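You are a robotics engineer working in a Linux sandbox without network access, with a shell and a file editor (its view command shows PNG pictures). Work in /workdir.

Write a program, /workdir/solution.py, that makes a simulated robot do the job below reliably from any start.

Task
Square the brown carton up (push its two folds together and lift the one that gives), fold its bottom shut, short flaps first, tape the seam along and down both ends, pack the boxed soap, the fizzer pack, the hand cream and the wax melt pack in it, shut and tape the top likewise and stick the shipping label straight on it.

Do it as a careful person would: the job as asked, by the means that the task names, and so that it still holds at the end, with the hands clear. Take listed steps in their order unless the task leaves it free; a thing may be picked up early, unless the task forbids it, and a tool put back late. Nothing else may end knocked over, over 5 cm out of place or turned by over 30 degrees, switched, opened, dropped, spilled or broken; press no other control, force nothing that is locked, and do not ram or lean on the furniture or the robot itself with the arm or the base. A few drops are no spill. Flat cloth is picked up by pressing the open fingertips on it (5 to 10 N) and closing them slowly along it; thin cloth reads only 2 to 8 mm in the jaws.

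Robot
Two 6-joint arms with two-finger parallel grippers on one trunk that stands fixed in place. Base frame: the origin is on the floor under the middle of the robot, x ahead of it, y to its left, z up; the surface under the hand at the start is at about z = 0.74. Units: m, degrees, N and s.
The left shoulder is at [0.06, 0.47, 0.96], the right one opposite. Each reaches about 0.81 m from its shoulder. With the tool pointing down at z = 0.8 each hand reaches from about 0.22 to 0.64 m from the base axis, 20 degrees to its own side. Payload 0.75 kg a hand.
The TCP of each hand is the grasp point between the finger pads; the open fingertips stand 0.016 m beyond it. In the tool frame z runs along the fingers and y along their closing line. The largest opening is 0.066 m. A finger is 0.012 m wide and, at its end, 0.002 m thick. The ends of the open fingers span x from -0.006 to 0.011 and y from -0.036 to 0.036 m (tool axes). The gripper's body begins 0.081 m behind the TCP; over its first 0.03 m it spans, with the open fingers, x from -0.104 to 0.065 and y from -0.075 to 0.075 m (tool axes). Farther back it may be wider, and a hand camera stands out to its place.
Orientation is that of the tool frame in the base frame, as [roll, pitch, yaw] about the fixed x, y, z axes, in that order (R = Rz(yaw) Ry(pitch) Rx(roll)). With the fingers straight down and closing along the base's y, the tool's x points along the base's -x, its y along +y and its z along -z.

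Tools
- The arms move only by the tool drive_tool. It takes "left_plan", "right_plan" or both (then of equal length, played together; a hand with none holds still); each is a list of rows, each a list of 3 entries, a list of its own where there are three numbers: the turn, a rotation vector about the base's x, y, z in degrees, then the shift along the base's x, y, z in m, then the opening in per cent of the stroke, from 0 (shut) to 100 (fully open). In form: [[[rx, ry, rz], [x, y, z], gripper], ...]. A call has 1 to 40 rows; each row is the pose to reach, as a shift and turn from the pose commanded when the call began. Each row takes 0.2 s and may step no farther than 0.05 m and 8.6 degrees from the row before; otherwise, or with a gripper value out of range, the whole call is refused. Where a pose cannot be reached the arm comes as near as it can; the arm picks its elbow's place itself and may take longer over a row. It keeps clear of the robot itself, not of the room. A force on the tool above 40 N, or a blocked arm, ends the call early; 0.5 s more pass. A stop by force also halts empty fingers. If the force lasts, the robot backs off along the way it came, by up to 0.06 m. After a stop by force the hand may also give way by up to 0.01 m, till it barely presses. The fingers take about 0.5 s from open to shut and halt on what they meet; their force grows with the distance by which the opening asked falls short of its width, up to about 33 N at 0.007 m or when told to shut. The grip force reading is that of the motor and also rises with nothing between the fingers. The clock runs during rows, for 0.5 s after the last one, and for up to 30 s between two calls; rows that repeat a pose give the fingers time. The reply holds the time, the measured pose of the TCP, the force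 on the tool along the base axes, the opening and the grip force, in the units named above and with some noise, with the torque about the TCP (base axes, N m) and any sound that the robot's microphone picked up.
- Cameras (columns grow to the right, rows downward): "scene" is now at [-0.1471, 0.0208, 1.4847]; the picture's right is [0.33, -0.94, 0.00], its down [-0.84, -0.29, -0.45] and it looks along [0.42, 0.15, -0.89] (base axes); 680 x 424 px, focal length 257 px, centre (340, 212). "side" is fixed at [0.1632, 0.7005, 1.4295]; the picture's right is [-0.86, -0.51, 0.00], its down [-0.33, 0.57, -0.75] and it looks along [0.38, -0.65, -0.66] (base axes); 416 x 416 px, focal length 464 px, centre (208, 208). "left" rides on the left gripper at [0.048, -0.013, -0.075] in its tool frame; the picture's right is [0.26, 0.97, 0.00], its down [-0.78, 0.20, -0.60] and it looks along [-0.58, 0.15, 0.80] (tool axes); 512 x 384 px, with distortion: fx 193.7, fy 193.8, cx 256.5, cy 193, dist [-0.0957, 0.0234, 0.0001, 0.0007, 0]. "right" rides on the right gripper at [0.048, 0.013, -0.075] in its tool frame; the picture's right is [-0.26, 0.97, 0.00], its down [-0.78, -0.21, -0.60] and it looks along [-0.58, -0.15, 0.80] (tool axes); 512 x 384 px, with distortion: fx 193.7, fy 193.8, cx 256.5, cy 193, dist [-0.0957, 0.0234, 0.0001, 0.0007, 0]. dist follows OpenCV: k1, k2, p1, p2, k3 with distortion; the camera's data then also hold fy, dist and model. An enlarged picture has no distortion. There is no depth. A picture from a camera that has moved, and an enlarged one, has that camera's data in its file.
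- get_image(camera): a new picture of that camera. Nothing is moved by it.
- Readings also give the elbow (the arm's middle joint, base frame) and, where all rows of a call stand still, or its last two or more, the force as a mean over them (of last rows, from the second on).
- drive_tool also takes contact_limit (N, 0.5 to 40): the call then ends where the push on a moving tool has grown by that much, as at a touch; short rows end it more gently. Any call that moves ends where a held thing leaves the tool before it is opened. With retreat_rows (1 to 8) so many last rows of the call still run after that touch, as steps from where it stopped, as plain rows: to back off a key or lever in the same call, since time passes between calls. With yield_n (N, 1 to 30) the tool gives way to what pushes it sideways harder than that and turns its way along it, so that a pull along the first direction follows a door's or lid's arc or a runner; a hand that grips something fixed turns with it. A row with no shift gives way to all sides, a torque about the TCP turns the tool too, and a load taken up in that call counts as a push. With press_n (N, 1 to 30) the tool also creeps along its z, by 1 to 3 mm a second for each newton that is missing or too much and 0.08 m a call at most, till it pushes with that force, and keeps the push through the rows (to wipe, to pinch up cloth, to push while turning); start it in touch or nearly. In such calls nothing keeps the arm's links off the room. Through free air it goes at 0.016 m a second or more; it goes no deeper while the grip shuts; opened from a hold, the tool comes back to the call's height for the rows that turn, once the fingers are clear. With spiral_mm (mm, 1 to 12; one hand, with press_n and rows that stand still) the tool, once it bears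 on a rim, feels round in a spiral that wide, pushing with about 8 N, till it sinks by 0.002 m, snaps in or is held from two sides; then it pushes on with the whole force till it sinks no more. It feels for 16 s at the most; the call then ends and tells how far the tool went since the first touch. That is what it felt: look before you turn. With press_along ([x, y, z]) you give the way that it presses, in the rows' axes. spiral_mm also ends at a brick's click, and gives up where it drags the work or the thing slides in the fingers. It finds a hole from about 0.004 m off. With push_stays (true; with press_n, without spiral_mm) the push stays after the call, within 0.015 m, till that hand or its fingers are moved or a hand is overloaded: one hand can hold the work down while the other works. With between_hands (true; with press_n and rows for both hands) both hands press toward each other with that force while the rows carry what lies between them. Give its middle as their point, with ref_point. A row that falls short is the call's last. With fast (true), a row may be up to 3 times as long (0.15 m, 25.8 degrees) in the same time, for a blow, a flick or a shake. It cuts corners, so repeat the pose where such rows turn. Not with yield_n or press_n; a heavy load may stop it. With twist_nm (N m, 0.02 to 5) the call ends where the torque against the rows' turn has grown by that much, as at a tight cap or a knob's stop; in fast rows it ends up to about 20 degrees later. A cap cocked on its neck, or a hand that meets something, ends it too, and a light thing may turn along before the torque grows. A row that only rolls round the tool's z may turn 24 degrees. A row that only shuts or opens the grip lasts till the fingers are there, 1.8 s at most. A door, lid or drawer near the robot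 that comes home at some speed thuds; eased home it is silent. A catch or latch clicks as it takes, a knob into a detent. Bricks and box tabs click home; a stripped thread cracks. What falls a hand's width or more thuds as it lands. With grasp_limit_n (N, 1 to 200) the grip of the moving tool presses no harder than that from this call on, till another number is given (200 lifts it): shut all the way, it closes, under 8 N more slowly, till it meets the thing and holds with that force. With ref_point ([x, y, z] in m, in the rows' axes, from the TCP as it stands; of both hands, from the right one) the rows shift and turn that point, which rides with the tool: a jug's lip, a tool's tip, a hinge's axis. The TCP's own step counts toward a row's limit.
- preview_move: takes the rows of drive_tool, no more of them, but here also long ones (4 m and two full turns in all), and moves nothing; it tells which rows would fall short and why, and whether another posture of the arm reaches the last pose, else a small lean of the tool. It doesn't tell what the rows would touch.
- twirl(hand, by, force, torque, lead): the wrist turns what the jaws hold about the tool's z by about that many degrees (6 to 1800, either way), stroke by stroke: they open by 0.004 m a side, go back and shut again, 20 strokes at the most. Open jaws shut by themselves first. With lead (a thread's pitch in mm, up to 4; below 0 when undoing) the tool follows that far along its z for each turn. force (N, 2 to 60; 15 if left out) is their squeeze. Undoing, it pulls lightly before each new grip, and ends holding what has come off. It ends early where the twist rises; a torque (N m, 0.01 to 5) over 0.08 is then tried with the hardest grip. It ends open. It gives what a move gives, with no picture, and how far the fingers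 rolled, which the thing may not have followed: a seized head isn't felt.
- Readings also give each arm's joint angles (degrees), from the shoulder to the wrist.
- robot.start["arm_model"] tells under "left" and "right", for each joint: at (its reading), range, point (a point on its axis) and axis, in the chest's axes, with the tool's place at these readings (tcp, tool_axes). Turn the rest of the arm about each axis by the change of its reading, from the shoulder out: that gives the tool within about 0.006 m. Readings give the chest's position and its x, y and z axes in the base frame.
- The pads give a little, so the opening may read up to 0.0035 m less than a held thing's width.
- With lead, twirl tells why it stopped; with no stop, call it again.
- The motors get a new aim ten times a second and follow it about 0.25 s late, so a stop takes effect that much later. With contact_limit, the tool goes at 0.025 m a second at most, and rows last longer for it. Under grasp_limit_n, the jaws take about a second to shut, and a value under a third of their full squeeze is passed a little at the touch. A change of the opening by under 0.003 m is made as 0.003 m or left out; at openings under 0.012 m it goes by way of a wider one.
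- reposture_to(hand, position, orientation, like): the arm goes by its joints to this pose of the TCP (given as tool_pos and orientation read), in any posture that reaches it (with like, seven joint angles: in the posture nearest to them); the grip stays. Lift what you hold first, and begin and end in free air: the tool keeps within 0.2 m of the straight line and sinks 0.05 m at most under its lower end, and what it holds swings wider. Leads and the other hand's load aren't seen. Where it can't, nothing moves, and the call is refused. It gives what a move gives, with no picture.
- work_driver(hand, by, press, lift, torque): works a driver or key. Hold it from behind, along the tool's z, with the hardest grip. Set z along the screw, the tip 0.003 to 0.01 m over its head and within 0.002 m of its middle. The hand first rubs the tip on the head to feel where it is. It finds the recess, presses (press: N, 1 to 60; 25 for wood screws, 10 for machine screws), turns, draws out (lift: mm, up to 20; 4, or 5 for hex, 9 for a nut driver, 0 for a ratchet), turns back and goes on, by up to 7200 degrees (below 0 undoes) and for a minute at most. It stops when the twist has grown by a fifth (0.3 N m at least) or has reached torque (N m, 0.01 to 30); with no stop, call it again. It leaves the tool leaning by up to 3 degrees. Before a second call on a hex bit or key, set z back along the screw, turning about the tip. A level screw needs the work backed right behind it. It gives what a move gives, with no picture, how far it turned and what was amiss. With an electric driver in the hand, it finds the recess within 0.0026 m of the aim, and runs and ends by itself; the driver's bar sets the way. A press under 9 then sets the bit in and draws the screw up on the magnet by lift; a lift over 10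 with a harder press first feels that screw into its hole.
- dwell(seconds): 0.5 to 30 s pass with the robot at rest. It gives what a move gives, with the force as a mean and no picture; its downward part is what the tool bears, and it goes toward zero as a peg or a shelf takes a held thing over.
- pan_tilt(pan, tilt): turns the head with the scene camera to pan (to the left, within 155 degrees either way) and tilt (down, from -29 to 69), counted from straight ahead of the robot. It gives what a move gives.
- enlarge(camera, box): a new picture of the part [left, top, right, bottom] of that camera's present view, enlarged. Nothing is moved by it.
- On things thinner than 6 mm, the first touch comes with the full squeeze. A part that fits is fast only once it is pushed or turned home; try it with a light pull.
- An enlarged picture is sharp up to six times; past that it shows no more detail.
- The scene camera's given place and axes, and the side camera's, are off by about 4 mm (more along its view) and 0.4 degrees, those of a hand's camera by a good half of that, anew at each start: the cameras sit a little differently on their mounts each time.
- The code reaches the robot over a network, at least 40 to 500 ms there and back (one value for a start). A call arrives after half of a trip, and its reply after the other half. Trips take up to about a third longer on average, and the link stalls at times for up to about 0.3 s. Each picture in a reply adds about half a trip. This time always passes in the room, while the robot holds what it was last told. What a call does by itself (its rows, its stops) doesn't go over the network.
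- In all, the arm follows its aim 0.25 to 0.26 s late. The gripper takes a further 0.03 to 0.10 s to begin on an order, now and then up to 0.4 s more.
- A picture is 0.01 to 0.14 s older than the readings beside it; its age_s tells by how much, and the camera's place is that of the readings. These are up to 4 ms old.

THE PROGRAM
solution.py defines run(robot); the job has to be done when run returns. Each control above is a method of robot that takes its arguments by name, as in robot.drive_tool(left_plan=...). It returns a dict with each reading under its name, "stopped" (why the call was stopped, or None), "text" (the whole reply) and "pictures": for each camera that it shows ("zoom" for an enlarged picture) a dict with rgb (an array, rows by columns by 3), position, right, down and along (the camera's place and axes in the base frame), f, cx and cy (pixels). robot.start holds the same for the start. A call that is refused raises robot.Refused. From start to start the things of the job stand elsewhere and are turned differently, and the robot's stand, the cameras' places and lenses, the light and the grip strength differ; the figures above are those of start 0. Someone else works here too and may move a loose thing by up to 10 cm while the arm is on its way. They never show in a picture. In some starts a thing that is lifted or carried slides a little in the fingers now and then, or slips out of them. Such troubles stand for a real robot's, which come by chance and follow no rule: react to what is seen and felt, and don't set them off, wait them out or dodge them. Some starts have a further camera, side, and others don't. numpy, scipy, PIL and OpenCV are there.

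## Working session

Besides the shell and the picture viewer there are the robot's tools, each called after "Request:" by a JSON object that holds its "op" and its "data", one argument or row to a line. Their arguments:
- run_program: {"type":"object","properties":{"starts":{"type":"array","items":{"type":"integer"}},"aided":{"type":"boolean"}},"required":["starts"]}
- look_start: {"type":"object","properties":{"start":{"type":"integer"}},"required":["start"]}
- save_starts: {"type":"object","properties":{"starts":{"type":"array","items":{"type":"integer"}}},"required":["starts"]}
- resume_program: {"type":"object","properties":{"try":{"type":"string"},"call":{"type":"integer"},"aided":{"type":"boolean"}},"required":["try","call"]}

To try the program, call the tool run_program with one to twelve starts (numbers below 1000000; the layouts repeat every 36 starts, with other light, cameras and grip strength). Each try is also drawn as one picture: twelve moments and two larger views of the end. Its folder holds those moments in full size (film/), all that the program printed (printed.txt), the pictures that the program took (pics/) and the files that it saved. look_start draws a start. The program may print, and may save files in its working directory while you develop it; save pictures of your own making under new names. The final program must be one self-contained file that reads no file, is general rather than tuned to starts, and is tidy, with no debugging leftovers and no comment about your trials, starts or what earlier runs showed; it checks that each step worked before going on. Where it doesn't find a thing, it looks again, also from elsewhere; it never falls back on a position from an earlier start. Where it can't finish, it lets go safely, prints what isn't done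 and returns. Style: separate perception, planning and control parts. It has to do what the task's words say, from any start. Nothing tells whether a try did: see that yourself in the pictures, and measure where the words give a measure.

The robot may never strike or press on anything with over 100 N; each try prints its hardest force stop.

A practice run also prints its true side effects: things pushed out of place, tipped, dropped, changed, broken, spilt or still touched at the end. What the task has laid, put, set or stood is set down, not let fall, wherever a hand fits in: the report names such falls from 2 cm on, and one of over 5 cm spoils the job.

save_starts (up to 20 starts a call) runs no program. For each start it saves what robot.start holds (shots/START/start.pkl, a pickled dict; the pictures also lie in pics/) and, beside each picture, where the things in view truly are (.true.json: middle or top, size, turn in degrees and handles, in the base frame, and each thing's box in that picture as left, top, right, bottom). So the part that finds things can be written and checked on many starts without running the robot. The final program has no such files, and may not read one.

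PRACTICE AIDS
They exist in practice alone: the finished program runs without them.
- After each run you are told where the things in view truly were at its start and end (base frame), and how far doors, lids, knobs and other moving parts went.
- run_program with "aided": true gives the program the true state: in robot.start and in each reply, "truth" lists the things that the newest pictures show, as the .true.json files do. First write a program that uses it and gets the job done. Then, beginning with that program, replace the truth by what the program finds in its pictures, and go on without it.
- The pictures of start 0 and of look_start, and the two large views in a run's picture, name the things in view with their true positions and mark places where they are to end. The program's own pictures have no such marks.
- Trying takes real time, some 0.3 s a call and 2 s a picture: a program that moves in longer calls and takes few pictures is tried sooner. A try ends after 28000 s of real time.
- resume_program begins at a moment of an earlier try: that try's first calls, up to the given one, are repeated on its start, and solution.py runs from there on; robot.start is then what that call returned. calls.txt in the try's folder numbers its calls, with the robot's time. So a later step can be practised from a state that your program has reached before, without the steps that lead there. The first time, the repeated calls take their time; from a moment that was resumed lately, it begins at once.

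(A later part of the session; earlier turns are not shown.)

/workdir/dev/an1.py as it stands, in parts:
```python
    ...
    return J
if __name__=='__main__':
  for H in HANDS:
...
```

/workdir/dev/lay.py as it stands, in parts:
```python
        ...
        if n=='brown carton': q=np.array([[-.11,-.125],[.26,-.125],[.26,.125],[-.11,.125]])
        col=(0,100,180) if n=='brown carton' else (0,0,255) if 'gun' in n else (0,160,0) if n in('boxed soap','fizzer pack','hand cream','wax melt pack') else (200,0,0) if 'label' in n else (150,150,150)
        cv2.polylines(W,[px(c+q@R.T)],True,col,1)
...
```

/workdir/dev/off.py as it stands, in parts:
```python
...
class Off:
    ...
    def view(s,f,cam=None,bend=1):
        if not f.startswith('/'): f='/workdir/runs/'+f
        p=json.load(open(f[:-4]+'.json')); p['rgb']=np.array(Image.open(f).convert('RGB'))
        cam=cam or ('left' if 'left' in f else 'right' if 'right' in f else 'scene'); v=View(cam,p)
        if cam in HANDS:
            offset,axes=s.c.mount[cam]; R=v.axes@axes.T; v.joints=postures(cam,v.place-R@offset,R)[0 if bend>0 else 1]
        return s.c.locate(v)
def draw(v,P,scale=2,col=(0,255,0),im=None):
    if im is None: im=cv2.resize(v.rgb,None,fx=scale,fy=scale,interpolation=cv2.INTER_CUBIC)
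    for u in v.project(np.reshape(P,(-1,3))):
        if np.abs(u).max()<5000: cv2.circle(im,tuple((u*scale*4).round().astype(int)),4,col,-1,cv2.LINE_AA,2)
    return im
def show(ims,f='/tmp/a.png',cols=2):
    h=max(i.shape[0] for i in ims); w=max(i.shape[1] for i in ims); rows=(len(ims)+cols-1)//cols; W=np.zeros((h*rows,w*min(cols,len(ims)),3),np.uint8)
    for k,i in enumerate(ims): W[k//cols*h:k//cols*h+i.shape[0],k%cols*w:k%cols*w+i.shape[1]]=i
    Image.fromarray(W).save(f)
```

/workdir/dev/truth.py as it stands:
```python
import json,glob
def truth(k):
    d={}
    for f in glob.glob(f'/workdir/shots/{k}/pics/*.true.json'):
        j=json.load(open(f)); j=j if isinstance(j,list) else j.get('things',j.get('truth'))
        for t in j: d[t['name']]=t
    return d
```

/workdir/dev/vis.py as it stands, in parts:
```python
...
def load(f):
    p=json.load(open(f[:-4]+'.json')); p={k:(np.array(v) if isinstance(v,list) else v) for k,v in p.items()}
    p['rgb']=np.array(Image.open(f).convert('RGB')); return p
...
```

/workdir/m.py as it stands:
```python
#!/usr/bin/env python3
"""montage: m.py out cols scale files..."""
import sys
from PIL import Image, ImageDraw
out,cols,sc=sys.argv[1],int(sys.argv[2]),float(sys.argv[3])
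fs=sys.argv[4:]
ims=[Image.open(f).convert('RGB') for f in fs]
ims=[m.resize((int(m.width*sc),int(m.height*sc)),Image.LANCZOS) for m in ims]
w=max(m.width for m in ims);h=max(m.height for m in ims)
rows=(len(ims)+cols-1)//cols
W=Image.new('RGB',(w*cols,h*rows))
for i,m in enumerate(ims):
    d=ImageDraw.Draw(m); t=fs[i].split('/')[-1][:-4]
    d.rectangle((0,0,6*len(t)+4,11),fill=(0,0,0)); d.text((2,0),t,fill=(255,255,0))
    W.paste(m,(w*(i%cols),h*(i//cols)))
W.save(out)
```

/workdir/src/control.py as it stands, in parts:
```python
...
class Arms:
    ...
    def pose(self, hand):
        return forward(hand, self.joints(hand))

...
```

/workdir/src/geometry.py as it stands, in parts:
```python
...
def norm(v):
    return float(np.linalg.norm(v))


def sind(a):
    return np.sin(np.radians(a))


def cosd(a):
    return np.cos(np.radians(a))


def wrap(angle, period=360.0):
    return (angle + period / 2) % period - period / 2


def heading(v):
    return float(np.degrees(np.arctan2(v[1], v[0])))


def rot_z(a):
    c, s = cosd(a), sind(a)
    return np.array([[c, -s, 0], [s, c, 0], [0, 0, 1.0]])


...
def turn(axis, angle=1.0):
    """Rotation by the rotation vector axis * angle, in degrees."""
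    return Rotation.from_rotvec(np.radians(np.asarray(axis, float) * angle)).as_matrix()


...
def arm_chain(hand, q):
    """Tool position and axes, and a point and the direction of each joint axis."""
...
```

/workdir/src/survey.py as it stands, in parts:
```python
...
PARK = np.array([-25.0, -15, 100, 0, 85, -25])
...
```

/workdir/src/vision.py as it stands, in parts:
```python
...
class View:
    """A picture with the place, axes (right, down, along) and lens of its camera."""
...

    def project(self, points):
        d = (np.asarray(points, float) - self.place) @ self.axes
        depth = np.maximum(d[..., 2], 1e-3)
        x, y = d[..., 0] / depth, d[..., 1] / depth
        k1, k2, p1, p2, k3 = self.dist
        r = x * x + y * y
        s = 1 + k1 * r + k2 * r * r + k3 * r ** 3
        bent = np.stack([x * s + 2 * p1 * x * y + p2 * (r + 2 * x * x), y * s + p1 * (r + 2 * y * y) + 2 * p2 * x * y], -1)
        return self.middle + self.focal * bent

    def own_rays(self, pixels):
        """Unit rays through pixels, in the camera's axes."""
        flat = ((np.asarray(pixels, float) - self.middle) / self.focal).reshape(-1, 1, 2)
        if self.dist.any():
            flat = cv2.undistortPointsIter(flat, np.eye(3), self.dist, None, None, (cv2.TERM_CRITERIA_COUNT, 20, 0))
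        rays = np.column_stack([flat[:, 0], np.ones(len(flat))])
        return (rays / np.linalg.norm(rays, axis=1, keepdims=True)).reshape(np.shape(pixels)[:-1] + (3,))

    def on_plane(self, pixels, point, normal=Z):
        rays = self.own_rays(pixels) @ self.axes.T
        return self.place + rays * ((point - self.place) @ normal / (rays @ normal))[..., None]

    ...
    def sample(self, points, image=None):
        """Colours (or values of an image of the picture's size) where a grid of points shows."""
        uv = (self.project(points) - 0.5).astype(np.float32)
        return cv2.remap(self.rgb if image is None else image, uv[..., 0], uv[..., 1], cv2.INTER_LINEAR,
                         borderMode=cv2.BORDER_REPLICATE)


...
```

View /tmp/a.png

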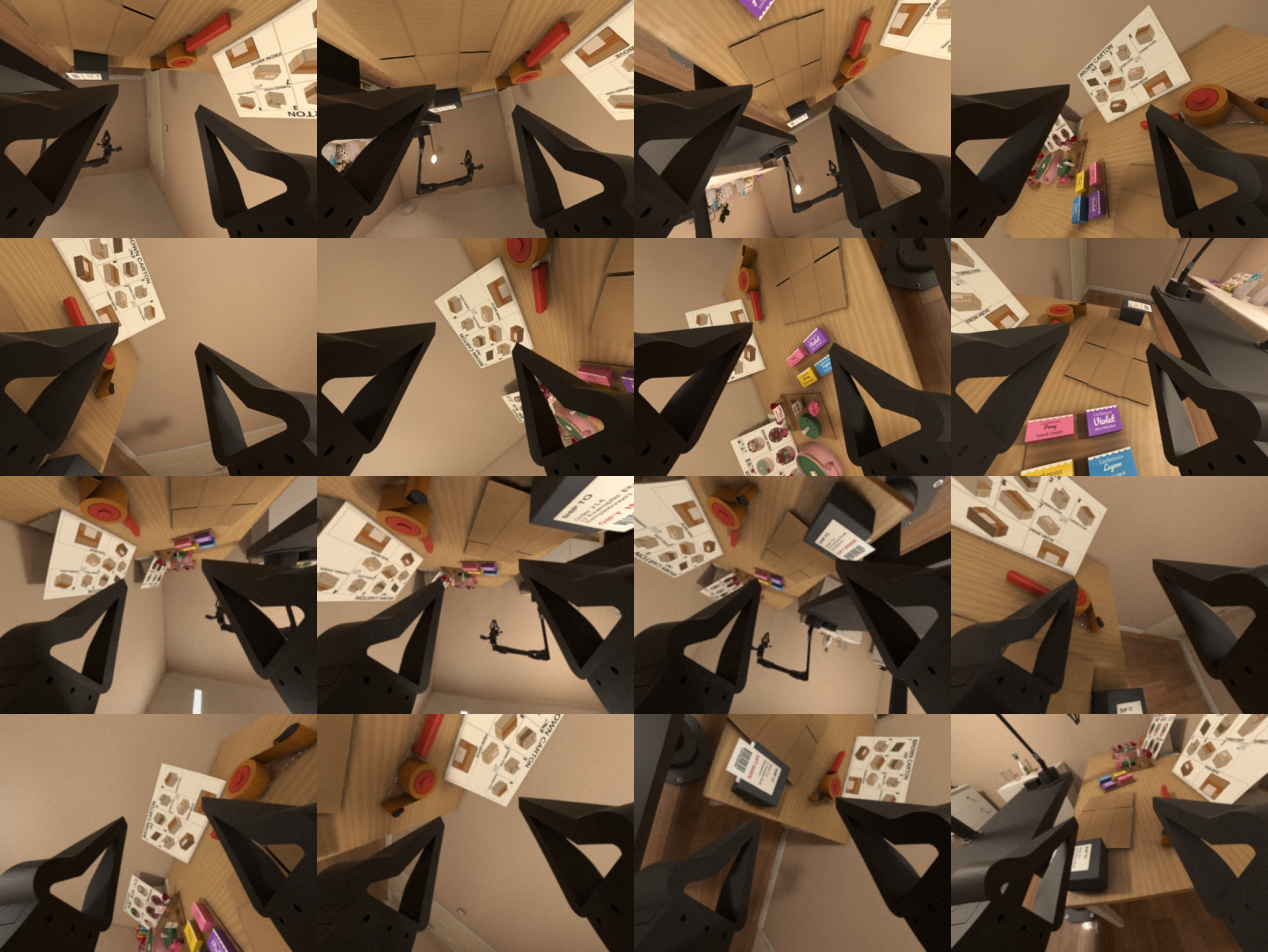

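```bash
cd /workdir; cat > /tmp/v2.py <<'E'
import sys; sys.path.insert(0,'/workdir/dev')
from off import *
def top(v,c,yaw,z,w,h,s=.0004):
    G=rot_z(yaw); a,b=np.meshgrid(np.arange(-w/2,w/2,s),np.arange(h/2,-h/2,-s))
    return v.sample(np.r_[c[:2],z]+a[...,None]*G[:,0]+b[...,None]*G[:,1])
ims=[]
views,extra,tr=pickle.load(open('/workdir/runs/066_start11/views.pkl','rb'))
t=tr['brown carton']; c=np.array(t['centre'])+.075*rot_z(t['yaw'])@X
ims.append(top(extra[0],c,t['yaw'],.748,.44,.32,.0006))
t=tr['red tape gun']; ims.append(top(extra[1],t['centre'],t['yaw'],.785,.36,.26,.0005))
t=tr['order board']; ims.append(top(extra[2],t['centre'],t['yaw'],.775,.3,.2,.0005))
t=tr['shipping label']; ims.append(top(extra[3],t['centre'],t['yaw'],.815,.24,.16,.0004))
show(ims)
E
python3 /tmp/v2.py
```

```text
(no output)
```

View /tmp/a.png

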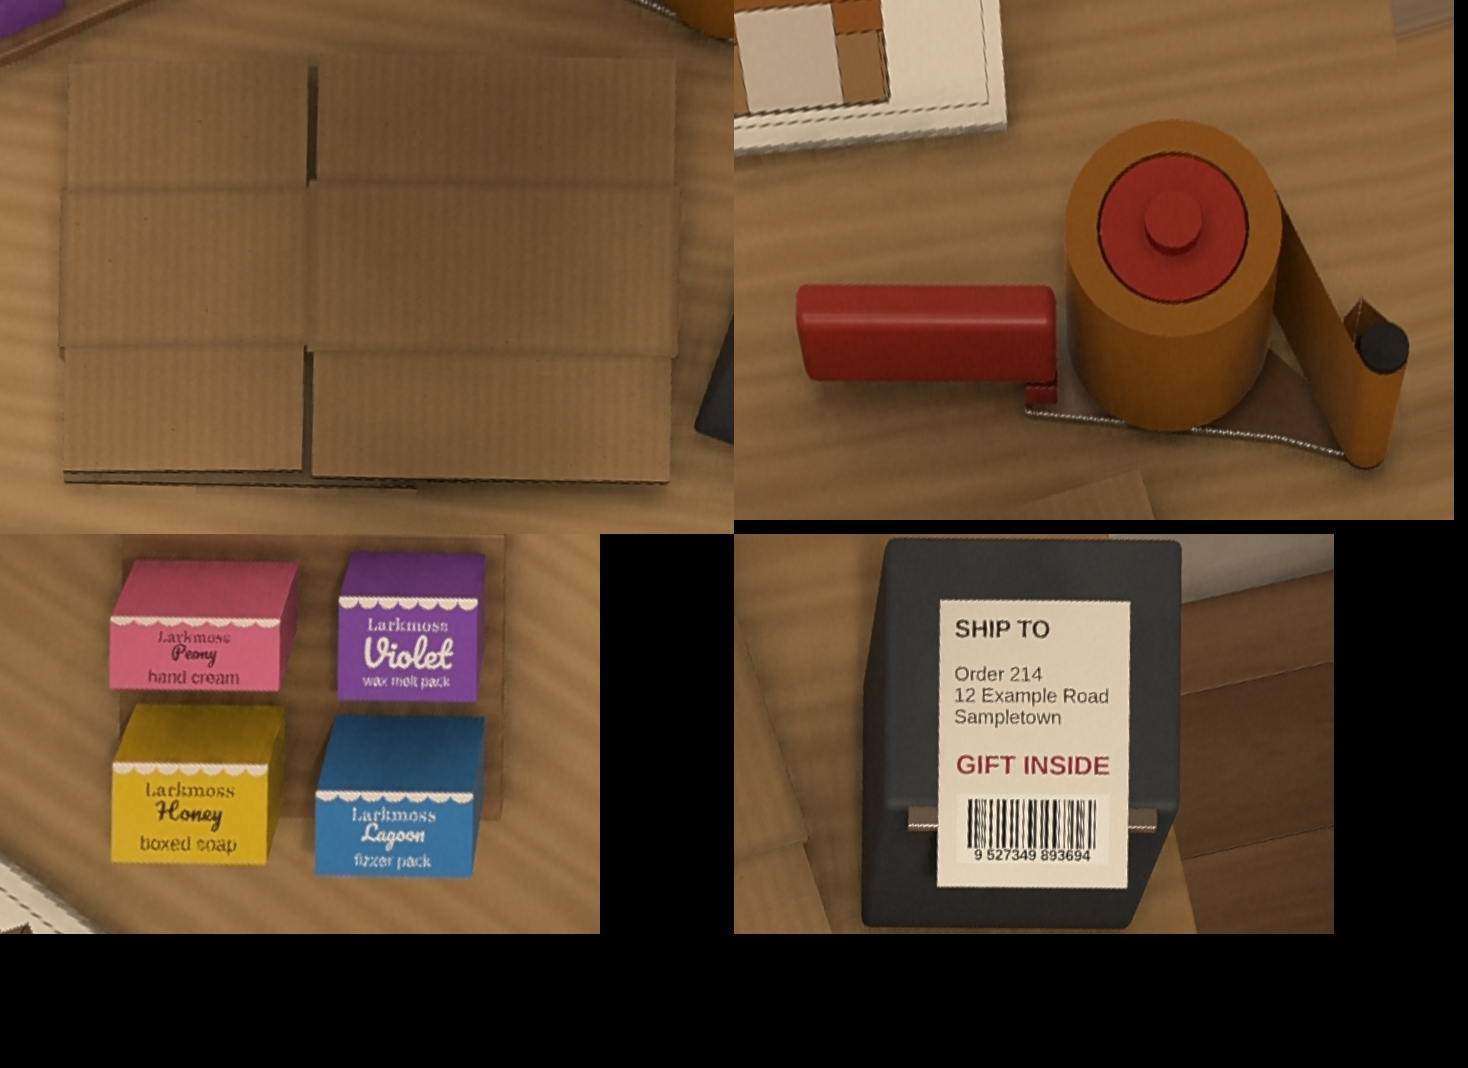

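```bash
cd /workdir; cat > src/things.py <<'E'
from geometry import *

# ======================================================================
# The things of the job
# ======================================================================

TABLE = 0.74
LENGTH, WIDTH, HEIGHT, FLAP, CARD = 0.22, 0.15, 0.101, 0.075, 0.0035  # the carton, inside its creases
SHORT_HINGE, LONG_HINGE = 0.047, 0.051  # from the middle of the walls
BOARD = 0.008
PACKS = {"boxed soap": (0.078, 0.050, 0.030), "fizzer pack": (0.078, 0.042, 0.038),
         "hand cream": (0.085, 0.036, 0.032), "wax melt pack": (0.070, 0.052, 0.026)}
LABEL_SIZE = (0.114, 0.076, 0.0004)
FEEDER_TOP = TABLE + 0.075
ROLLER, ROLLER_RADIUS = np.array([0.141, -0.051, 0.0]), 0.012  # the gun's x runs to its nose, z along its roll
ROLL, ROLL_RADIUS = np.array([0.037, 0.009, 0.0]), 0.054
GUN_HEIGHT = TABLE + 0.029


class Block:
    """A box, or a cylinder about its z axis."""

    def __init__(self, centre, size, axes=np.eye(3), colour=None, is_round=False):
        self.centre, self.half, self.axes = np.asarray(centre, float), np.asarray(size, float) / 2, axes
        self.colour, self.is_round = colour, is_round

    def placed(self, origin, axes=np.eye(3)):
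        return Block(origin + axes @ self.centre, 2 * self.half, axes @ self.axes, self.colour, self.is_round)

    def distance(self, points):
        """How far points are from the block; negative inside it."""
        d = np.abs((points - self.centre) @ self.axes)
        if self.is_round:
            d = np.stack([np.hypot(d[..., 0], d[..., 1]), d[..., 2]], -1) - self.half[1:]
        else:
            d = d - self.half
        return np.linalg.norm(np.maximum(d, 0), axis=-1) + np.minimum(d.max(-1), 0)

    def hides(self, points, eye):
        """Whether the block stands between the eye and each point."""
        start, way = (points - self.centre) @ self.axes, (eye - points) @ self.axes + 1e-9
        half = np.maximum(self.half - 0.0003, 1e-5)
        a, b = (-half - start) / way, (half - start) / way
        near, far = np.minimum(a, b), np.maximum(a, b)
        if self.is_round:
            speed = (way[:, :2] ** 2).sum(1)
            closest = -(start * way)[:, :2].sum(1) / speed
            inside = (half[0] ** 2 - (start[:, :2] ** 2).sum(1)) / speed + closest ** 2
            chord = np.sign(inside) * np.sqrt(np.abs(inside))
            near[:, :2], far[:, :2] = (closest - chord)[:, None], (closest + chord)[:, None]
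        return np.maximum(near.max(1), 0) < np.minimum(far.min(1), 1)

    def edges(self, spacing):
        """Points along the edges, and the edges' directions."""
        points, directions = [], []
        if self.is_round:
            angles = np.arange(0, 2 * np.pi, spacing / self.half[0])
            ring = np.column_stack([np.cos(angles), np.sin(angles), 0 * angles])
            points, directions = [(ring + Z) * self.half, (ring - Z) * self.half], [np.cross(Z, ring)] * 2
        for k in range(0 if self.is_round else 3):
            count = int(2 * self.half[k] / spacing)
            for a, b in ((1, 1), (1, -1), (-1, 1), (-1, -1)):
                line = np.column_stack([(np.arange(count) * 2 + 1.0) / max(count, 1) - 1, [a] * count, [b] * count])
                points.append(np.roll(line, k, 1) * self.half)
                directions.append(np.tile(np.eye(3)[k], (count, 1)))
        return self.centre + np.vstack(points) @ self.axes.T, np.vstack(directions) @ self.axes.T

    def skin(self, spacing):
        """Points spread over the surface."""
        grid = np.stack(np.meshgrid(*[np.linspace(-1, 1, int(2 * h / spacing) + 2) for h in self.half]), -1).reshape(-1, 3)
        grid = grid[np.abs(grid).max(1) == 1]
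        if self.is_round:
            grid[:, :2] *= (np.abs(grid[:, :2]).max(1) / np.maximum(np.hypot(grid[:, 0], grid[:, 1]), 1e-9))[:, None]
        return self.centre + (grid * self.half) @ self.axes.T


def span(x, y, z, **traits):
    """The box between two values of each coordinate."""
    low, high = np.array([x, y, z]).T
    return Block((low + high) / 2, high - low, **traits)


def cylinder(centre, radius, low, high, **traits):
    return Block([centre[0], centre[1], (low + high) / 2], [2 * radius, 2 * radius, high - low], is_round=True, **traits)


class Thing:
    """Blocks in their own frame, and where that frame is."""

    def __init__(self, parts, place, axes):
        self.parts, self.place, self.axes = parts, np.asarray(place, float), axes

    def blocks(self):
        return [part.placed(self.place, self.axes) for part in self.parts]

    def at(self, point):
        return self.place + self.axes @ point

    def moved(self, place, axes=None):
        other = copy.copy(self)
        other.place, other.axes = np.asarray(place, float), self.axes if axes is None else axes
        return other

    def shifted(self, shift, angle, axis=Z):
        return self.moved(self.place + shift, turn(axis, angle) @ self.axes)

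    @property
    def yaw(self):
        return heading(self.axes[:, 0])


class Carton(Thing):
    """A tube of four walls about the z axis, x along the long ones, with four flaps at each end.

    shear is the angle between the walls; flaps[end][wall] is how far a flap is folded in, where end 1 is
    at +z and the walls are at +x, -x (short) and +y, -y (long).
    """

    def __init__(self, place, axes, shear=90.0, flaps=np.zeros((2, 4))):
        self.shear, self.flaps = shear, np.array(flaps, float)
        slant = np.array([-cosd(shear), sind(shear), 0])
        sides = [(X * LENGTH / 2, slant, WIDTH), (-X * LENGTH / 2, -slant, WIDTH),
                 (slant * WIDTH / 2, -X, LENGTH), (-slant * WIDTH / 2, X, LENGTH)]
        walls, self.leaves = [], {}
        for k, (middle, along, length) in enumerate(sides):
            out = np.cross(along, Z)
            middle = middle + out * CARD / 2
            walls.append(Block(middle, (length, CARD, HEIGHT), np.column_stack([along, -out, Z])))
            for end, way in enumerate((-Z, Z)):
                flap = cosd(self.flaps[end, k]) * way - sind(self.flaps[end, k]) * out
                hinge = middle + way * (SHORT_HINGE if k < 2 else LONG_HINGE)
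                self.leaves[end, k] = Block(hinge + flap * FLAP / 2, (length - 0.006, CARD, FLAP),
                                            np.column_stack([along, np.cross(flap, along), flap]))
        super().__init__(walls + list(self.leaves.values()), place, axes)

    def changed(self, shear=None, flaps=None):
        """The same carton with other angles, still resting on the table if it lies."""
        shear = self.shear if shear is None else shear
        lift = (sind(shear) - sind(self.shear)) * WIDTH / 2 * self.axes[2, 1]
        return Carton(self.place + lift * Z, self.axes, shear, self.flaps if flaps is None else flaps)

    def folded(self, short, long):
        """The same carton with the flaps of the upper end at other angles."""
        return self.changed(flaps=[self.flaps[0], [short, short, long, long]])


def lying_carton(spot, yaw, shear, flaps=np.zeros((2, 4))):
    """The carton on a long wall; with yaw 90 its end 1 points away from the robot."""
    along = rot_z(yaw) @ X
    height = TABLE + CARD + WIDTH / 2 * sind(shear)
    return Carton([spot[0], spot[1], height], np.column_stack([along, Z, np.cross(along, Z)]), shear, flaps)


def standing_carton(spot, yaw, lower_flaps, upper_flaps=(0, 0, 0, 0)):
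    """The carton on one end, whose flaps are all shut (90) or all straight (0)."""
    height = TABLE + LONG_HINGE + (CARD / 2 if lower_flaps else FLAP)
    return Carton([spot[0], spot[1], height], rot_z(yaw), 90.0, [[lower_flaps] * 4, upper_flaps])


def gun(place, axes):
    return Thing([span((-0.154, -0.024), (-0.028, -0.007), (-0.015, 0.015), colour="red"),
                  cylinder(ROLL, ROLL_RADIUS, -0.024, 0.024), cylinder(ROLL, 0.037, -0.024, 0.026, colour="red"),
                  cylinder(ROLLER, ROLLER_RADIUS, -0.026, 0.026)], place, axes)


def pack(name, place, axes):
    return Thing([Block(np.zeros(3), PACKS[name], colour=name)], place, axes)


def label(place, axes):
    return Thing([Block(np.zeros(3), LABEL_SIZE, colour="white")], place, axes)


def feeder(shipping_label):
    """The feeder under a label that has not been taken yet."""
    return Thing([span((-0.033, 0.085), (-0.06, 0.06), (-0.075, -0.001))], shipping_label.place, shipping_label.axes)
E
sed -i '1i import copy\n' src/geometry.py; head -5 src/geometry.py
cat > /tmp/v3.py <<'E'
import sys; sys.path.insert(0,'/workdir/dev')
from off import *
from things import *
def over(v,thing,scale=1,im=None,col=(0,255,0)):
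    B=thing.blocks(); P=np.vstack([b.edges(.004)[0] for b in B]); vis=~np.any([b.hides(P,v.place) for b in B],0)
    return draw(v,P[vis],scale,col,im)
def true_things(tr):
    o={}; t=tr['brown carton']; o['carton']=lying_carton(np.array(t['centre'])+.075*rot_z(t['yaw'])@X,t['yaw']+180,2)
    t=tr['red tape gun']; o['gun']=gun(t['centre'],rot_z(t['yaw']))
    for n in PACKS: t=tr[n]; o[n]=pack(n,t['centre'],rot_z(t['yaw']))
    t=tr['shipping label']; o['label']=label(t['centre'],rot_z(t['yaw']+90))
    return o
if __name__=='__main__':
    views,extra,tr=pickle.load(open('/workdir/runs/066_start11/views.pkl','rb')); o=true_things(tr); ims=[]
    for v in extra:
        im=None
        for t in list(o.values())+[feeder(o['label'])]: im=over(v,t,1,im)
        ims.append(im)
    show(ims)
E
cp /tmp/v3.py dev/ov3.py; python3 /tmp/v3.py
```

```text
import copy

import numpy as np
from scipy.spatial.transform import Rotation
```

View /tmp/a.png

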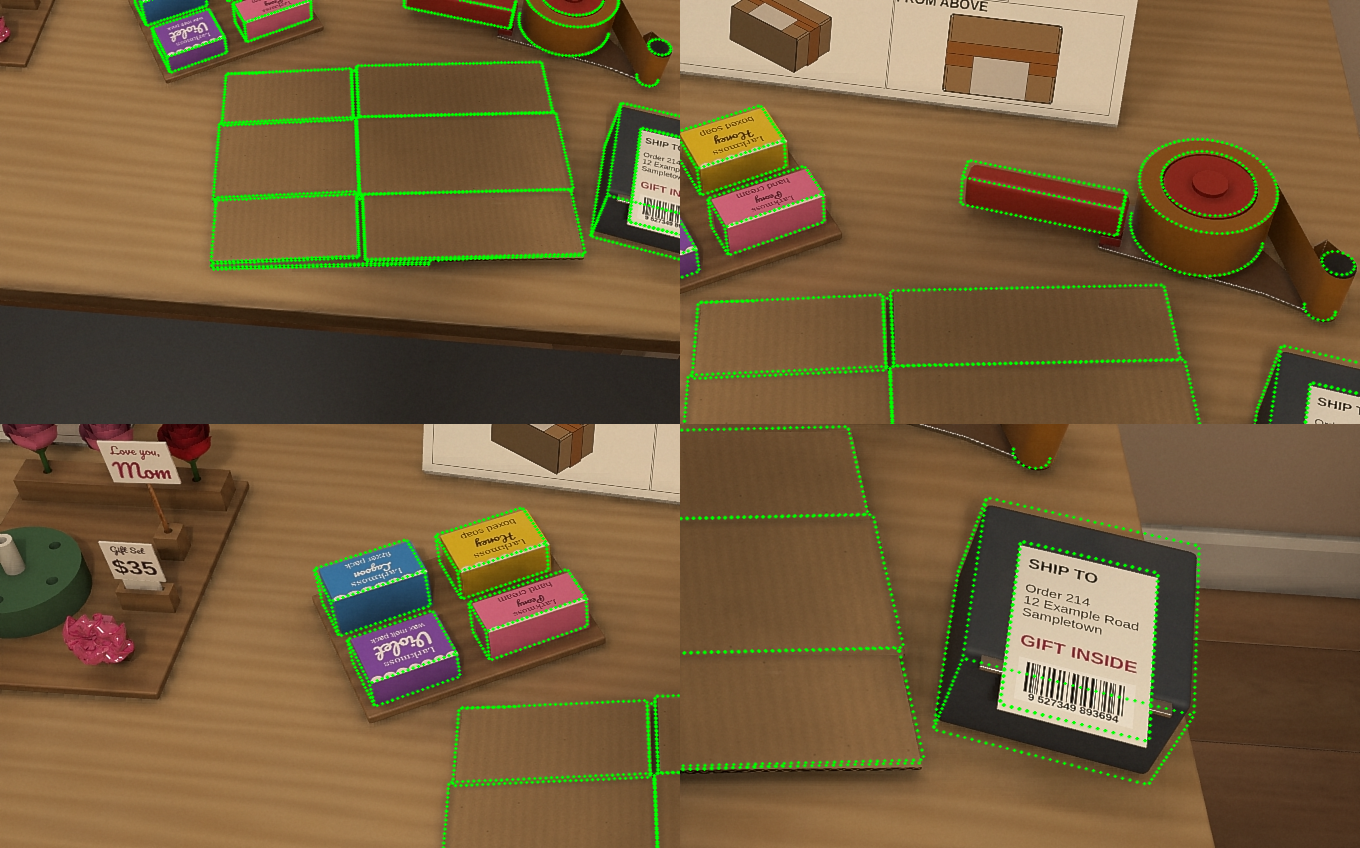

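```bash
cd /workdir; cat > /tmp/v4.py <<'E'
import sys; sys.path.insert(0,'/workdir/dev')
from ov3 import *
from truth import truth
def chroma(rgb):
    l=np.log(rgb.astype(float)+8); return np.stack([l[...,0]-l[...,1],l[...,2]-l[...,1],l.mean(-1)],-1)
res={}
def stats(v,o,ref):
    allb=[b for t in o.values() for b in t.blocks()]
    for n,t in o.items():
        for i,b in enumerate(t.blocks()):
            if n=='carton' and i not in(0,2): continue
            P=b.skin(.004); loc=(P-b.centre)@b.axes/b.half; inner=np.sort(np.abs(loc),1)[:,1]<.7
            if n=='label': inner=(np.abs(loc[:,:2]).max(1)<.8)
            vis=~np.any([k.hides(P,v.place) for k in allb],0)&inner&v.inside(v.project(P))
            for tag,m in(('top',P[:,2]>P[:,2].max()-.004),('side',P[:,2]<P[:,2].max()-.004)):
                if (vis&m).sum()>8:
                    c=v.sample(P[vis&m][None])[0]; c=c[c.max(1)>45]
                    if len(c)>8: res.setdefault(f'{n}{i} {tag}',[]).append(np.median(chroma(c),0)-ref)
a,b=np.meshgrid(np.linspace(.3,.65,40),np.linspace(-.15,.3,40)); TP=np.stack([a,b,0*a+.74],-1)
refs=[]
for k in range(23):
    p=pickle.load(open(f'/workdir/shots/{k}/start.pkl','rb'))['pictures']['scene']; v=View('scene',p); tr=truth(k)
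    o={}
    t=tr['brown carton']; o['carton']=lying_carton(np.array(t['centre'])+.075*rot_z(t['yaw'])@X,t['yaw']+180,2)
    if 'red tape gun' in tr: t=tr['red tape gun']; o['gun']=gun(t['centre'],rot_z(t['yaw']))
    for n in PACKS:
        if n in tr: t=tr[n]; o[n]=pack(n,t['centre'],rot_z(t['yaw']))
    if 'shipping label' in tr: t=tr['shipping label']; o['label']=label(t['centre'],rot_z(t['yaw']+90))
    c=v.sample(TP).reshape(-1,3); ref=np.median(chroma(c[c.max(1)>60]),0); refs.append(ref); stats(v,o,ref)
for k in (1,9,11,18,22):
    views,extra,tr=pickle.load(open(f'/workdir/runs/066_start{k}/views.pkl','rb')); o=true_things(tr)
    for cam in ('scene','left','right'):
        V=[v for v in views+extra if v.camera==cam]; c=np.vstack([v.sample(TP)[v.inside(v.project(TP))] for v in V]); ref=np.median(chroma(c[c.max(1)>60]),0); refs.append(ref)
        for v in V: stats(v,o,ref)
print('ref',np.percentile(refs,[0,50,100],axis=0).T.round(2).tolist())
for n,r in sorted(res.items()): print(n,len(r),np.percentile(r,[5,50,95],axis=0).T.round(2).tolist())
E
python3 /tmp/v4.py
```

```text
Traceback (most recent call last):
  File "/tmp/v4.py", line 24, in <module>
    t=tr['brown carton']; o['carton']=lying_carton(np.array(t['centre'])+.075*rot_z(t['yaw'])@X,t['yaw']+180,2)
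      ~~^^^^^^^^^^^^^^^^
KeyError: 'brown carton'
```

```bash
cd /workdir; sed -i "s/^    t=tr\['brown carton'\]; o\['carton'\]=lying/    if 'brown carton' in tr: t=tr['brown carton']; o['carton']=lying/" /tmp/v4.py; python3 /tmp/v4.py
```

```text
ref [[0.06, 0.32, 0.36], [-0.48, -0.42, -0.28], [4.38, 4.74, 5.02]]
boxed soap0 side 96 [[-0.07, 0.02, 0.1], [-1.09, -0.79, -0.2], [-0.83, -0.35, 0.1]]
boxed soap0 top 97 [[-0.2, -0.07, -0.05], [-1.0, -0.68, -0.28], [0.03, 0.21, 0.34]]
carton0 side 79 [[-0.03, -0.01, 0.01], [-0.01, 0.0, 0.01], [-0.06, 0.1, 0.19]]
carton0 top 93 [[-0.02, -0.01, 0.01], [-0.01, -0.0, 0.01], [-0.11, 0.07, 0.16]]
carton2 top 104 [[-0.0, 0.0, 0.01], [-0.02, -0.01, 0.0], [-0.14, -0.03, 0.04]]
fizzer pack0 side 91 [[-0.83, -0.67, -0.2], [0.39, 0.62, 0.71], [-0.69, -0.35, 0.01]]
fizzer pack0 top 86 [[-0.88, -0.6, -0.38], [0.52, 0.6, 0.7], [0.08, 0.23, 0.39]]
gun0 side 99 [[-0.12, 0.79, 0.87], [-0.03, 0.02, 0.21], [-0.91, -0.67, -0.37]]
gun0 top 98 [[-0.13, 0.7, 0.8], [0.12, 0.17, 0.24], [-0.67, -0.37, -0.25]]
gun1 side 94 [[0.06, 0.23, 0.25], [-0.6, -0.43, 0.03], [-0.87, -0.64, -0.41]]
gun1 top 92 [[0.13, 0.21, 0.26], [-0.5, -0.34, -0.12], [-0.52, -0.26, -0.13]]
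gun2 top 89 [[0.48, 0.74, 0.84], [0.09, 0.15, 0.21], [-0.61, -0.42, -0.29]]
gun3 side 73 [[0.18, 0.23, 0.25], [-0.6, -0.55, -0.32], [-0.84, -0.62, -0.46]]
gun3 top 32 [[-0.17, -0.0, 0.16], [-0.22, 0.05, 0.27], [-1.1, -0.9, -0.76]]
hand cream0 side 97 [[0.17, 0.45, 0.51], [0.1, 0.48, 0.55], [-0.53, -0.11, 0.19]]
hand cream0 top 98 [[0.09, 0.34, 0.4], [0.43, 0.57, 0.59], [0.16, 0.33, 0.44]]
label0 top 86 [[-0.32, -0.22, -0.18], [0.27, 0.3, 0.37], [0.39, 0.6, 0.8]]
wax melt pack0 side 89 [[0.03, 0.24, 0.31], [0.26, 0.89, 1.01], [-0.8, -0.42, 0.15]]
wax melt pack0 top 90 [[-0.03, 0.05, 0.14], [0.63, 0.78, 0.89], [0.07, 0.31, 0.47]]
```

```bash
cd /workdir; python3 - <<'E'
s=open('src/vision.py').read()
old=s[s.index("    def project(self, points):"):s.index("    def own_rays")]
new='''    def pixels_of(self, x, y, depth):
        """Column and row of points that are given in the camera's axes."""
        depth = np.maximum(depth, 1e-3)
        x, y = x / depth, y / depth
        if self.dist.any():
            k1, k2, p1, p2, k3 = self.dist.tolist()
            r = np.minimum(x * x + y * y, 9)
            s = 1 + r * (k1 + r * (k2 + r * k3))
            x, y = x * s + 2 * p1 * x * y + p2 * (r + 2 * x * x), y * s + p1 * (r + 2 * y * y) + 2 * p2 * x * y
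        return float(self.middle[0]) + float(self.focal[0]) * x, float(self.middle[1]) + float(self.focal[1]) * y

    def project(self, points):
        return np.stack(self.pixels_of(*np.moveaxis((np.asarray(points, float) - self.place) @ self.axes, -1, 0)), -1)

'''
open('src/vision.py','w').write(s.replace(old,new))
E
cat > src/fitting.py <<'E'
from vision import *
from things import *

# ======================================================================
# Perception: fitting the shapes of things to pictures
# ======================================================================

COLOURS = {"boxed soap": (-0.05, -0.76, 0.24), "fizzer pack": (-0.65, 0.6, 0.3), "hand cream": (0.4, 0.53, 0.19),
           "wax melt pack": (0.14, 0.85, 0.21), "red": (0.76, 0.1, 0.22), "white": (-0.23, 0.31, 0.14),
           "tape": (0.22, -0.42, 0.2)}  # hue against that of the bench, and its tolerance
FAINT = 0.012  # slope of the logarithm of brightness below which an edge fades out


def hues(rgb):
    """Logarithms of red and of blue against green."""
    level = np.log(np.asarray(rgb, np.float32) + 8)
    return level[..., ::2] - level[..., 1:2]


def bench_hue(views):
    """The hue of the bench top, which tells a camera's colour cast."""
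    x, y = np.meshgrid(np.linspace(0.3, 0.65, 40), np.linspace(-0.15, 0.3, 40))
    points = np.dstack([x, y, np.full_like(x, TABLE)])
    colours = np.vstack([view.sample(points)[view.inside(view.project(points))] for view in views])
    return np.median(hues(colours[colours.max(1) > 60]), 0)


def blurred(image, sigma):
    return cv2.GaussianBlur(image, (0, 0), sigma) if sigma > 0.4 else image


class Sight:
    """What a picture shows of edges and colours."""

    def __init__(self, view, cast):
        self.view, self.cache = view, {}
        smooth = blurred(view.rgb.astype(np.float32), 0.7)
        self.hue = hues(smooth) - cast
        self.clear = np.ones(smooth.shape[:2], np.float32)
        if view.camera in HANDS:
            dark = cv2.morphologyEx((view.rgb.max(2) < 60).astype(np.uint8), cv2.MORPH_OPEN, np.ones((9, 9)))
            self.clear -= cv2.dilate(dark, np.ones((7, 7)))
        gx, gy = (cv2.Scharr(np.log(smooth + 20), -1, *order, scale=1 / 32) for order in ((1, 0), (0, 1)))
        xx, yy, xy = (gx * gx).mean(2), (gy * gy).mean(2), (gx * gy).mean(2)
        self.slopes = np.dstack([xx - yy, 2 * xy]) * (self.clear / (2 * blurred(xx + yy, 2.0) + FAINT ** 2))[..., None]

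    def field(self, colour, blur):
        """A colour's mask, or without a colour the edges as vectors of twice their angle, blurred by some pixels."""
        sigma = 2 ** (np.round(2 * np.log2(max(blur, 0.3))) / 2)
        if (colour, sigma) not in self.cache:
            if colour is None:
                image = (blurred(self.slopes, sigma) - blurred(self.slopes, 3 * sigma + 6)) * np.hypot(1, sigma / 1.5)
            else:
                off = np.linalg.norm(self.hue - COLOURS[colour][:2], axis=2) / COLOURS[colour][2]
                image = blurred((np.clip(3 - 2.5 * off, 0, 1) * self.clear).astype(np.float32), sigma)
            self.cache[colour, sigma] = image.astype(np.float32)
        return self.cache[colour, sigma]

    def shown(self, points, blocks):
        """Which points are in the picture and hidden by none of the blocks."""
        pixels = self.view.project(points)
        shown = self.view.inside(pixels, 2)
        shown[shown] = self.clear[tuple(pixels[shown].astype(int).T[::-1])] > 0
        for block in blocks:
            shown[shown] = ~block.hides(points[shown], self.view.place)
        return shown

    def read(self, colour, points, shifts, blur):
        """A field's values at the points, for each of the shifts; the blur is in metres."""
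        own = ((points - self.view.place) @ self.view.axes).astype(np.float32)
        moves = (shifts @ self.view.axes).astype(np.float32)
        column, row = self.view.pixels_of(*(own[:, k] + moves[:, k, None] for k in range(3)))
        image = self.field(colour, blur * self.view.focal[0] / np.linalg.norm(own, axis=1).mean())
        return cv2.remap(image, column - 0.5, row - 0.5, cv2.INTER_LINEAR)


class Match:
    """How well some sights show a thing, near a given pose."""

    def __init__(self, sights, thing, others=(), only=None, spacing=0.005):
        blocks = thing.blocks()
        chosen = blocks if only is None else [part.placed(thing.place, thing.axes) for part in only]
        hiding = blocks + list(others)
        points, directions = (np.vstack(k) for k in zip(*[block.edges(spacing) for block in chosen]))
        self.centre, self.lines, self.patches = thing.place, [], []
        self.radius = np.linalg.norm(points - thing.place, axis=1).max()
        for sight in sights:
            shown = sight.shown(points, hiding)
            if shown.any():
                self.lines.append((sight, points[shown], directions[shown]))
            for block in chosen:
                skin = block.skin(1.5 * spacing) if block.colour else np.zeros((0, 3))
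                shown = sight.shown(skin, hiding)
                if shown.any():
                    self.patches.append((sight, skin[shown], block.colour))
        self.count = sum(len(line[1]) for line in self.lines)

    def turned(self, points, G):
        return self.centre + (points - self.centre) @ G.T

    def edge_support(self, shifts=np.zeros((1, 3)), G=np.eye(3), blur=0.001):
        total = np.zeros(len(shifts))
        for sight, points, directions in self.lines:
            points = self.turned(points, G)
            run = (sight.view.project(points + 0.001 * directions @ G.T) - sight.view.project(points)) @ [1, 1j]
            across = -(run / np.maximum(np.abs(run), 1e-9)) ** 2
            slopes = sight.read(None, points, shifts, blur)
            total += slopes.reshape(len(shifts), -1) @ np.column_stack([across.real, across.imag]).astype(np.float32).ravel()
        return total / max(self.count, 1)

    def colour_support(self, shifts=np.zeros((1, 3)), G=np.eye(3), blur=0.001):
        total = sum(sight.read(colour, self.turned(points, G), shifts, blur).sum(1) for sight, points, colour in self.patches)
        return np.zeros(len(shifts)) + total / max(sum(len(patch[1]) for patch in self.patches), 1)

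    def support(self, *pose):
        return self.edge_support(*pose) + 0.5 * self.colour_support(*pose)


def grid(reach, step):
    return np.arange(-round(reach / step), round(reach / step) + 1) * step


def best_poses(match, plane, reach, swing, step, keep=1):
    """The shifts and turns in a plane (axes) that fit best, out of a grid with that step."""
    shifts = np.stack(np.meshgrid(grid(reach, step), grid(reach, step)), -1).reshape(-1, 2) @ plane[:, :2].T
    angles = grid(swing, np.degrees(1.3 * step / match.radius))
    scores = np.array([match.support(shifts, turn(plane[:, 2], angle), 0.7 * step) for angle in angles])
    poses = []
    for _ in range(keep):
        i, j = np.unravel_index(scores.argmax(), scores.shape)
        poses.append((shifts[j], angles[i]))
        scores[max(i - 3, 0):i + 4, np.linalg.norm(shifts - shifts[j], axis=1) < 3.5 * step] = -np.inf
    return poses


def refine(sights, thing, others=(), plane=np.eye(3), step=0.002):
    """The pose near the given one that fits best, with its support."""
    while step > 0.0002:
        match = Match(sights, thing, others)
        (shift, angle), = best_poses(match, plane, 3 * step, np.degrees(3.9 * step / match.radius), step)
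        thing, step = thing.shifted(shift, angle, plane[:, 2]), step / 2.5
    return thing, float(Match(sights, thing, others).support()[0])


def search(sights, thing, reach, swing, others=(), plane=np.eye(3), keep=3):
    """The pose within a reach (m) and a swing (degrees) of the given one that fits best, with its support."""
    step = float(np.clip(reach / 12, 0.002, 0.005))
    poses = best_poses(Match(sights, thing, others, spacing=0.012), plane, reach, swing, step, keep)
    return max((refine(sights, thing.shifted(shift, angle, plane[:, 2]), others, plane, 0.6 * step) for shift, angle in poses),
               key=lambda fit: fit[1])


def blobs(sight, colour, height, least):
    """Where patches of a colour, larger than an area, lie if they are at that height; the largest first."""
    count, _, stats, middles = cv2.connectedComponentsWithStats((sight.field(colour, 2) > 0.5).astype(np.uint8))
    places = sight.view.on_plane(middles[1:], height * Z)
    areas = stats[1:, cv2.CC_STAT_AREA] * (np.linalg.norm(places - sight.view.place, axis=1) / sight.view.focal[0]) ** 2
    return [places[i] for i in np.argsort(-areas) if areas[i] > least]
E
cat > dev/t1.py <<'E'
import sys,time; sys.path.insert(0,'/workdir/dev')
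from ov3 import *
from fitting import *
for k in (1,9,11,18,22):
    views,extra,tr=pickle.load(open(f'/workdir/runs/066_start{k}/views.pkl','rb')); o=true_things(tr)
    cast={c:bench_hue([v for v in views if v.camera==c]) for c in('scene','left','right')}
    S={c:[Sight(v,cast[c]) for v in (extra if c=='scene' else views) if v.camera==c] for c in cast}
    print('start',k)
    for n,t in o.items():
        others=[b for m,u in o.items() if m!=n for b in u.blocks()]+feeder(o['label']).blocks(); line=f'{n[:6]:7}'
        for c in S:
            t0=time.time(); near=[s for s in S[c] if c=='scene' or norm(s.view.place-t.place)<.55]
            f,s=search(near,t,.02,5,others); line+=f' | {c[0]} {np.round((f.place-t.place)[:2]*1000,1)} {wrap(f.yaw-t.yaw):.1f} s{s:.2f} {time.time()-t0:.1f}s'
        print(line)
E
python3 dev/t1.py
```

```text
start 1
carton  | s [-3.8 -0.7] -0.3 s0.26 0.7s | l [-4.4  2.3] -1.0 s0.32 1.3s | r [-2.5  2. ] 0.0 s0.26 1.2s
gun     | s [2. 0.] 0.4 s0.80 0.4s | l [ 1.2 -0.5] 0.2 s0.80 0.6s | r [0.6 0.1] 0.2 s0.64 0.7s
boxed   | s [1.5 4.7] 0.0 s0.67 0.2s | l [2.  3.5] -0.7 s0.80 0.2s | r [-1.2  4. ] 0.7 s0.70 0.1s
fizzer  | s [0. 4.] -0.8 s0.74 0.2s | l [0.7 4. ] -0.8 s0.86 0.2s | r [0.  8.1] 0.0 s0.50 0.1s
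hand c  | s [1.  3.5] 0.0 s0.78 0.2s | l [0.7 2.7] -0.7 s0.76 0.3s | r [-0.6  1.8] -1.3 s0.70 0.1s
wax me  | s [0.  2.8] 0.0 s0.61 0.2s | l [0.5 2.7] -0.8 s0.77 0.3s | r [-0.7  2. ] 1.2 s0.74 0.1s
label   | s [-2.5 -1.3] 0.0 s1.05 0.3s | l [-25. -25.] -10.2 s0.00 0.0s | r [-2.5  1.5] 0.5 s1.04 0.4s
start 9
carton  | s [4. 0.] 0.0 s0.30 0.6s | l [1.5 0.5] 0.5 s0.34 1.3s | r [2.5 6.5] 0.5 s0.36 0.7s
gun     | s [5.2 0. ] 1.1 s0.82 0.3s | l [ 3.5 -0.5] 0.9 s0.79 0.6s | r [3.5 0. ] 0.3 s0.75 0.8s
boxed   | s [3.2 0.7] 0.7 s0.80 0.1s | l [-25. -25.] -14.2 s0.00 0.0s | r [-25. -25.] -14.2 s0.00 0.0s
fizzer  | s [2.7 0.7] 0.8 s1.00 0.1s | l [2.7 2. ] 0.0 s1.02 0.3s | r [4.5 3.8] 0.8 s1.05 0.1s
hand c  | s [3.2 0.7] 0.7 s0.92 0.1s | l [-25. -25.] -14.2 s0.00 0.0s | r [-25. -25.] -14.2 s0.00 0.0s
wax me  | s [2.7 0.8] 0.6 s0.78 0.2s | l [0.7 3. ] 0.0 s0.82 0.2s | r [2.7 1.5] 0.0 s0.85 0.1s
label   | s [ 5.7 -1.5] 0.5 s1.12 0.3s | l [ 2.7 -2.5] 0.5 s1.46 0.2s | r [0.3 3.2] 1.3 s0.95 0.5s
start 11
carton  | s [-2.  -0.7] -0.8 s0.30 0.7s | l [-4.  0.] -1.4 s0.35 1.2s | r [-4.  -0.7] -1.4 s0.29 1.2s
gun     | s [-2.  -1.5] -0.3 s0.81 0.3s | l [-2.5 -1.7] 0.9 s0.73 0.5s | r [-3.3 -3.5] 0.4 s0.75 0.8s
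boxed   | s [-2. -4.] -1.1 s0.73 0.2s | l [-0.6 -3.1] 0.9 s0.60 0.4s | r [-2.8 -5.3] -0.7 s0.73 0.1s
fizzer  | s [-0.5 -3.8] -1.3 s0.83 0.2s | l [-2.  -3.3] 3.2 s0.82 0.3s | r [-5.6 -7. ] 0.4 s0.91 0.1s
hand c  | s [-2.  -3.2] -0.7 s0.94 0.3s | l [-0.5 -2. ] -0.7 s0.76 0.4s | r [-1.4 -3.9] -1.5 s0.74 0.2s
wax me  | s [-0.7 -2.7] -1.2 s0.77 0.3s | l [-0.8 -1.5] -4.0 s0.60 0.4s | r [-3.  -4.6] 0.2 s0.78 0.1s
label   | s [-4.   1.3] -0.5 s1.19 0.2s | l [-1.2 -0.1] -2.3 s1.51 0.1s | r [-2.5 -0.5] -0.5 s1.29 0.4s
start 18
carton  | s [ 0.  -0.7] 0.2 s0.31 0.6s | l [0.5 0. ] 0.0 s0.32 1.3s | r [0.5 0. ] -0.2 s0.35 1.1s
gun     | s [ 1.2 -0.7] 1.3 s0.80 0.3s | l [ 0.  -1.3] 0.5 s0.67 0.5s | r [0.7 0. ] 0.5 s0.79 0.9s
boxed   | s [-1.2 -0.5] 0.0 s0.73 0.3s | l [-1.4  1. ] -0.2 s0.56 0.5s | r [-1.3 -0.5] 0.0 s0.75 0.2s
fizzer  | s [-1.8  0. ] 0.8 s0.93 0.2s | l [-2.   0.5] 0.0 s0.77 0.4s | r [-2.2  0. ] 1.1 s1.00 0.1s
hand c  | s [-1.5 -0.5] 0.0 s0.96 0.3s | l [-1.3  1.2] 0.0 s0.78 0.4s | r [-1.5 -0.2] -0.7 s0.99 0.2s
wax me  | s [-2.  -0.7] 0.8 s0.79 0.2s | l [-1.3  1.2] 0.0 s0.65 0.3s | r [-2.7 -1.2] 0.0 s0.84 0.1s
label   | s [ 1.4 -0.5] 0.0 s1.09 0.2s | l [-25. -25.] -10.2 s0.00 0.0s | r [0. 0.] 0.0 s1.23 0.3s
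start 22
carton  | s [-1.2  2.8] 0.5 s0.19 0.6s | l [-2.   2.5] 0.2 s0.37 0.7s | r [-0.7  3.5] 0.5 s0.35 1.1s
gun     | s [0.7 5.3] 1.3 s0.85 0.3s | l [0.5 4. ] 0.4 s0.68 0.6s | r [0.7 6. ] 0.9 s0.76 0.9s
boxed   | s [-6.   3.3] 0.0 s0.87 0.2s | l [-4.7  4. ] 0.0 s0.80 0.5s | r [-6.  2.] 0.7 s0.68 0.1s
fizzer  | s [-6.   4.5] 0.0 s0.95 0.2s | l [-4.8  5.3] 0.0 s0.85 0.4s | r [-5.5  2.7] 0.8 s0.99 0.1s
hand c  | s [-6.7  3.5] 0.7 s0.95 0.2s | l [-5.   4.4] 0.0 s0.80 0.3s | r [-10.   0.] 4.5 s0.96 0.1s
wax me  | s [-6.   5.3] 0.0 s0.83 0.2s | l [-5.3  6.5] 0.8 s0.74 0.3s | r [-6.5  4. ] 0.0 s0.82 0.1s
label   | s [0.3 2. ] 0.5 s1.02 0.1s | l [-25. -25.] -10.2 s0.00 0.0s | r [0.7 3.3] 0.5 s1.23 0.3s
```

```bash
cd /workdir
ls runs/062_start2/pics runs/061_start2/pics runs/064_start2/pics runs/065_start2/pics| grep png | tr '\n' ' '; python3 - <<'E'
import sys; sys.path.insert(0,'/workdir/dev')
from x import *
for h in HANDS:
    p,R,pts,_=arm_chain(h,PARK); print(h,p,R[:,2],R[:,0],pts[2],pts[3])
E
```

```text
401_zoom.png 413_zoom.png 415_zoom.png 424_zoom.png 426_zoom.png 429_zoom.png 432_zoom.png 441_zoom.png 442_left.png 445_left.png 448_left.png 457_zoom.png 463_left.png 466_zoom.png 468_zoom.png 446_left.png 449_left.png 458_zoom.png 464_left.png 466_zoom.png 468_zoom.png 474_zoom.png 478_zoom.png 480_zoom.png 482_zoom.png 484_zoom.png 486_zoom.png 490_zoom.png 507_zoom.png 511_right.png 512_zoom.png 514_right.png 515_zoom.png 517_zoom.png 519_zoom.png 521_zoom.png 523_zoom.png 524_right.png 525_zoom.png 527_zoom.png 533_zoom.png 535_zoom.png 537_zoom.png 542_zoom.png 544_zoom.png 546_zoom.png 548_zoom.png 552_zoom.png left [0.3445 0.6027 1.0945] [ 0.1574  0.0734 -0.9848] [-0.9875  0.0058 -0.1574] [0.0422 0.4617 1.2653] [0.313  0.588  1.2915]
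right [ 0.3445 -0.6027  1.0945] [ 0.1574 -0.0734 -0.9848] [-0.9875 -0.0058 -0.1574] [ 0.0422 -0.4617  1.2653] [ 0.313  -0.588   1.2915]
```

```bash
cd /workdir; python3 m.py /tmp/a.png 3 0.9 runs/062_start2/pics/{446_left,449_left,464_left,480_zoom,486_zoom,490_zoom}.png
```

```text
(no output)
```

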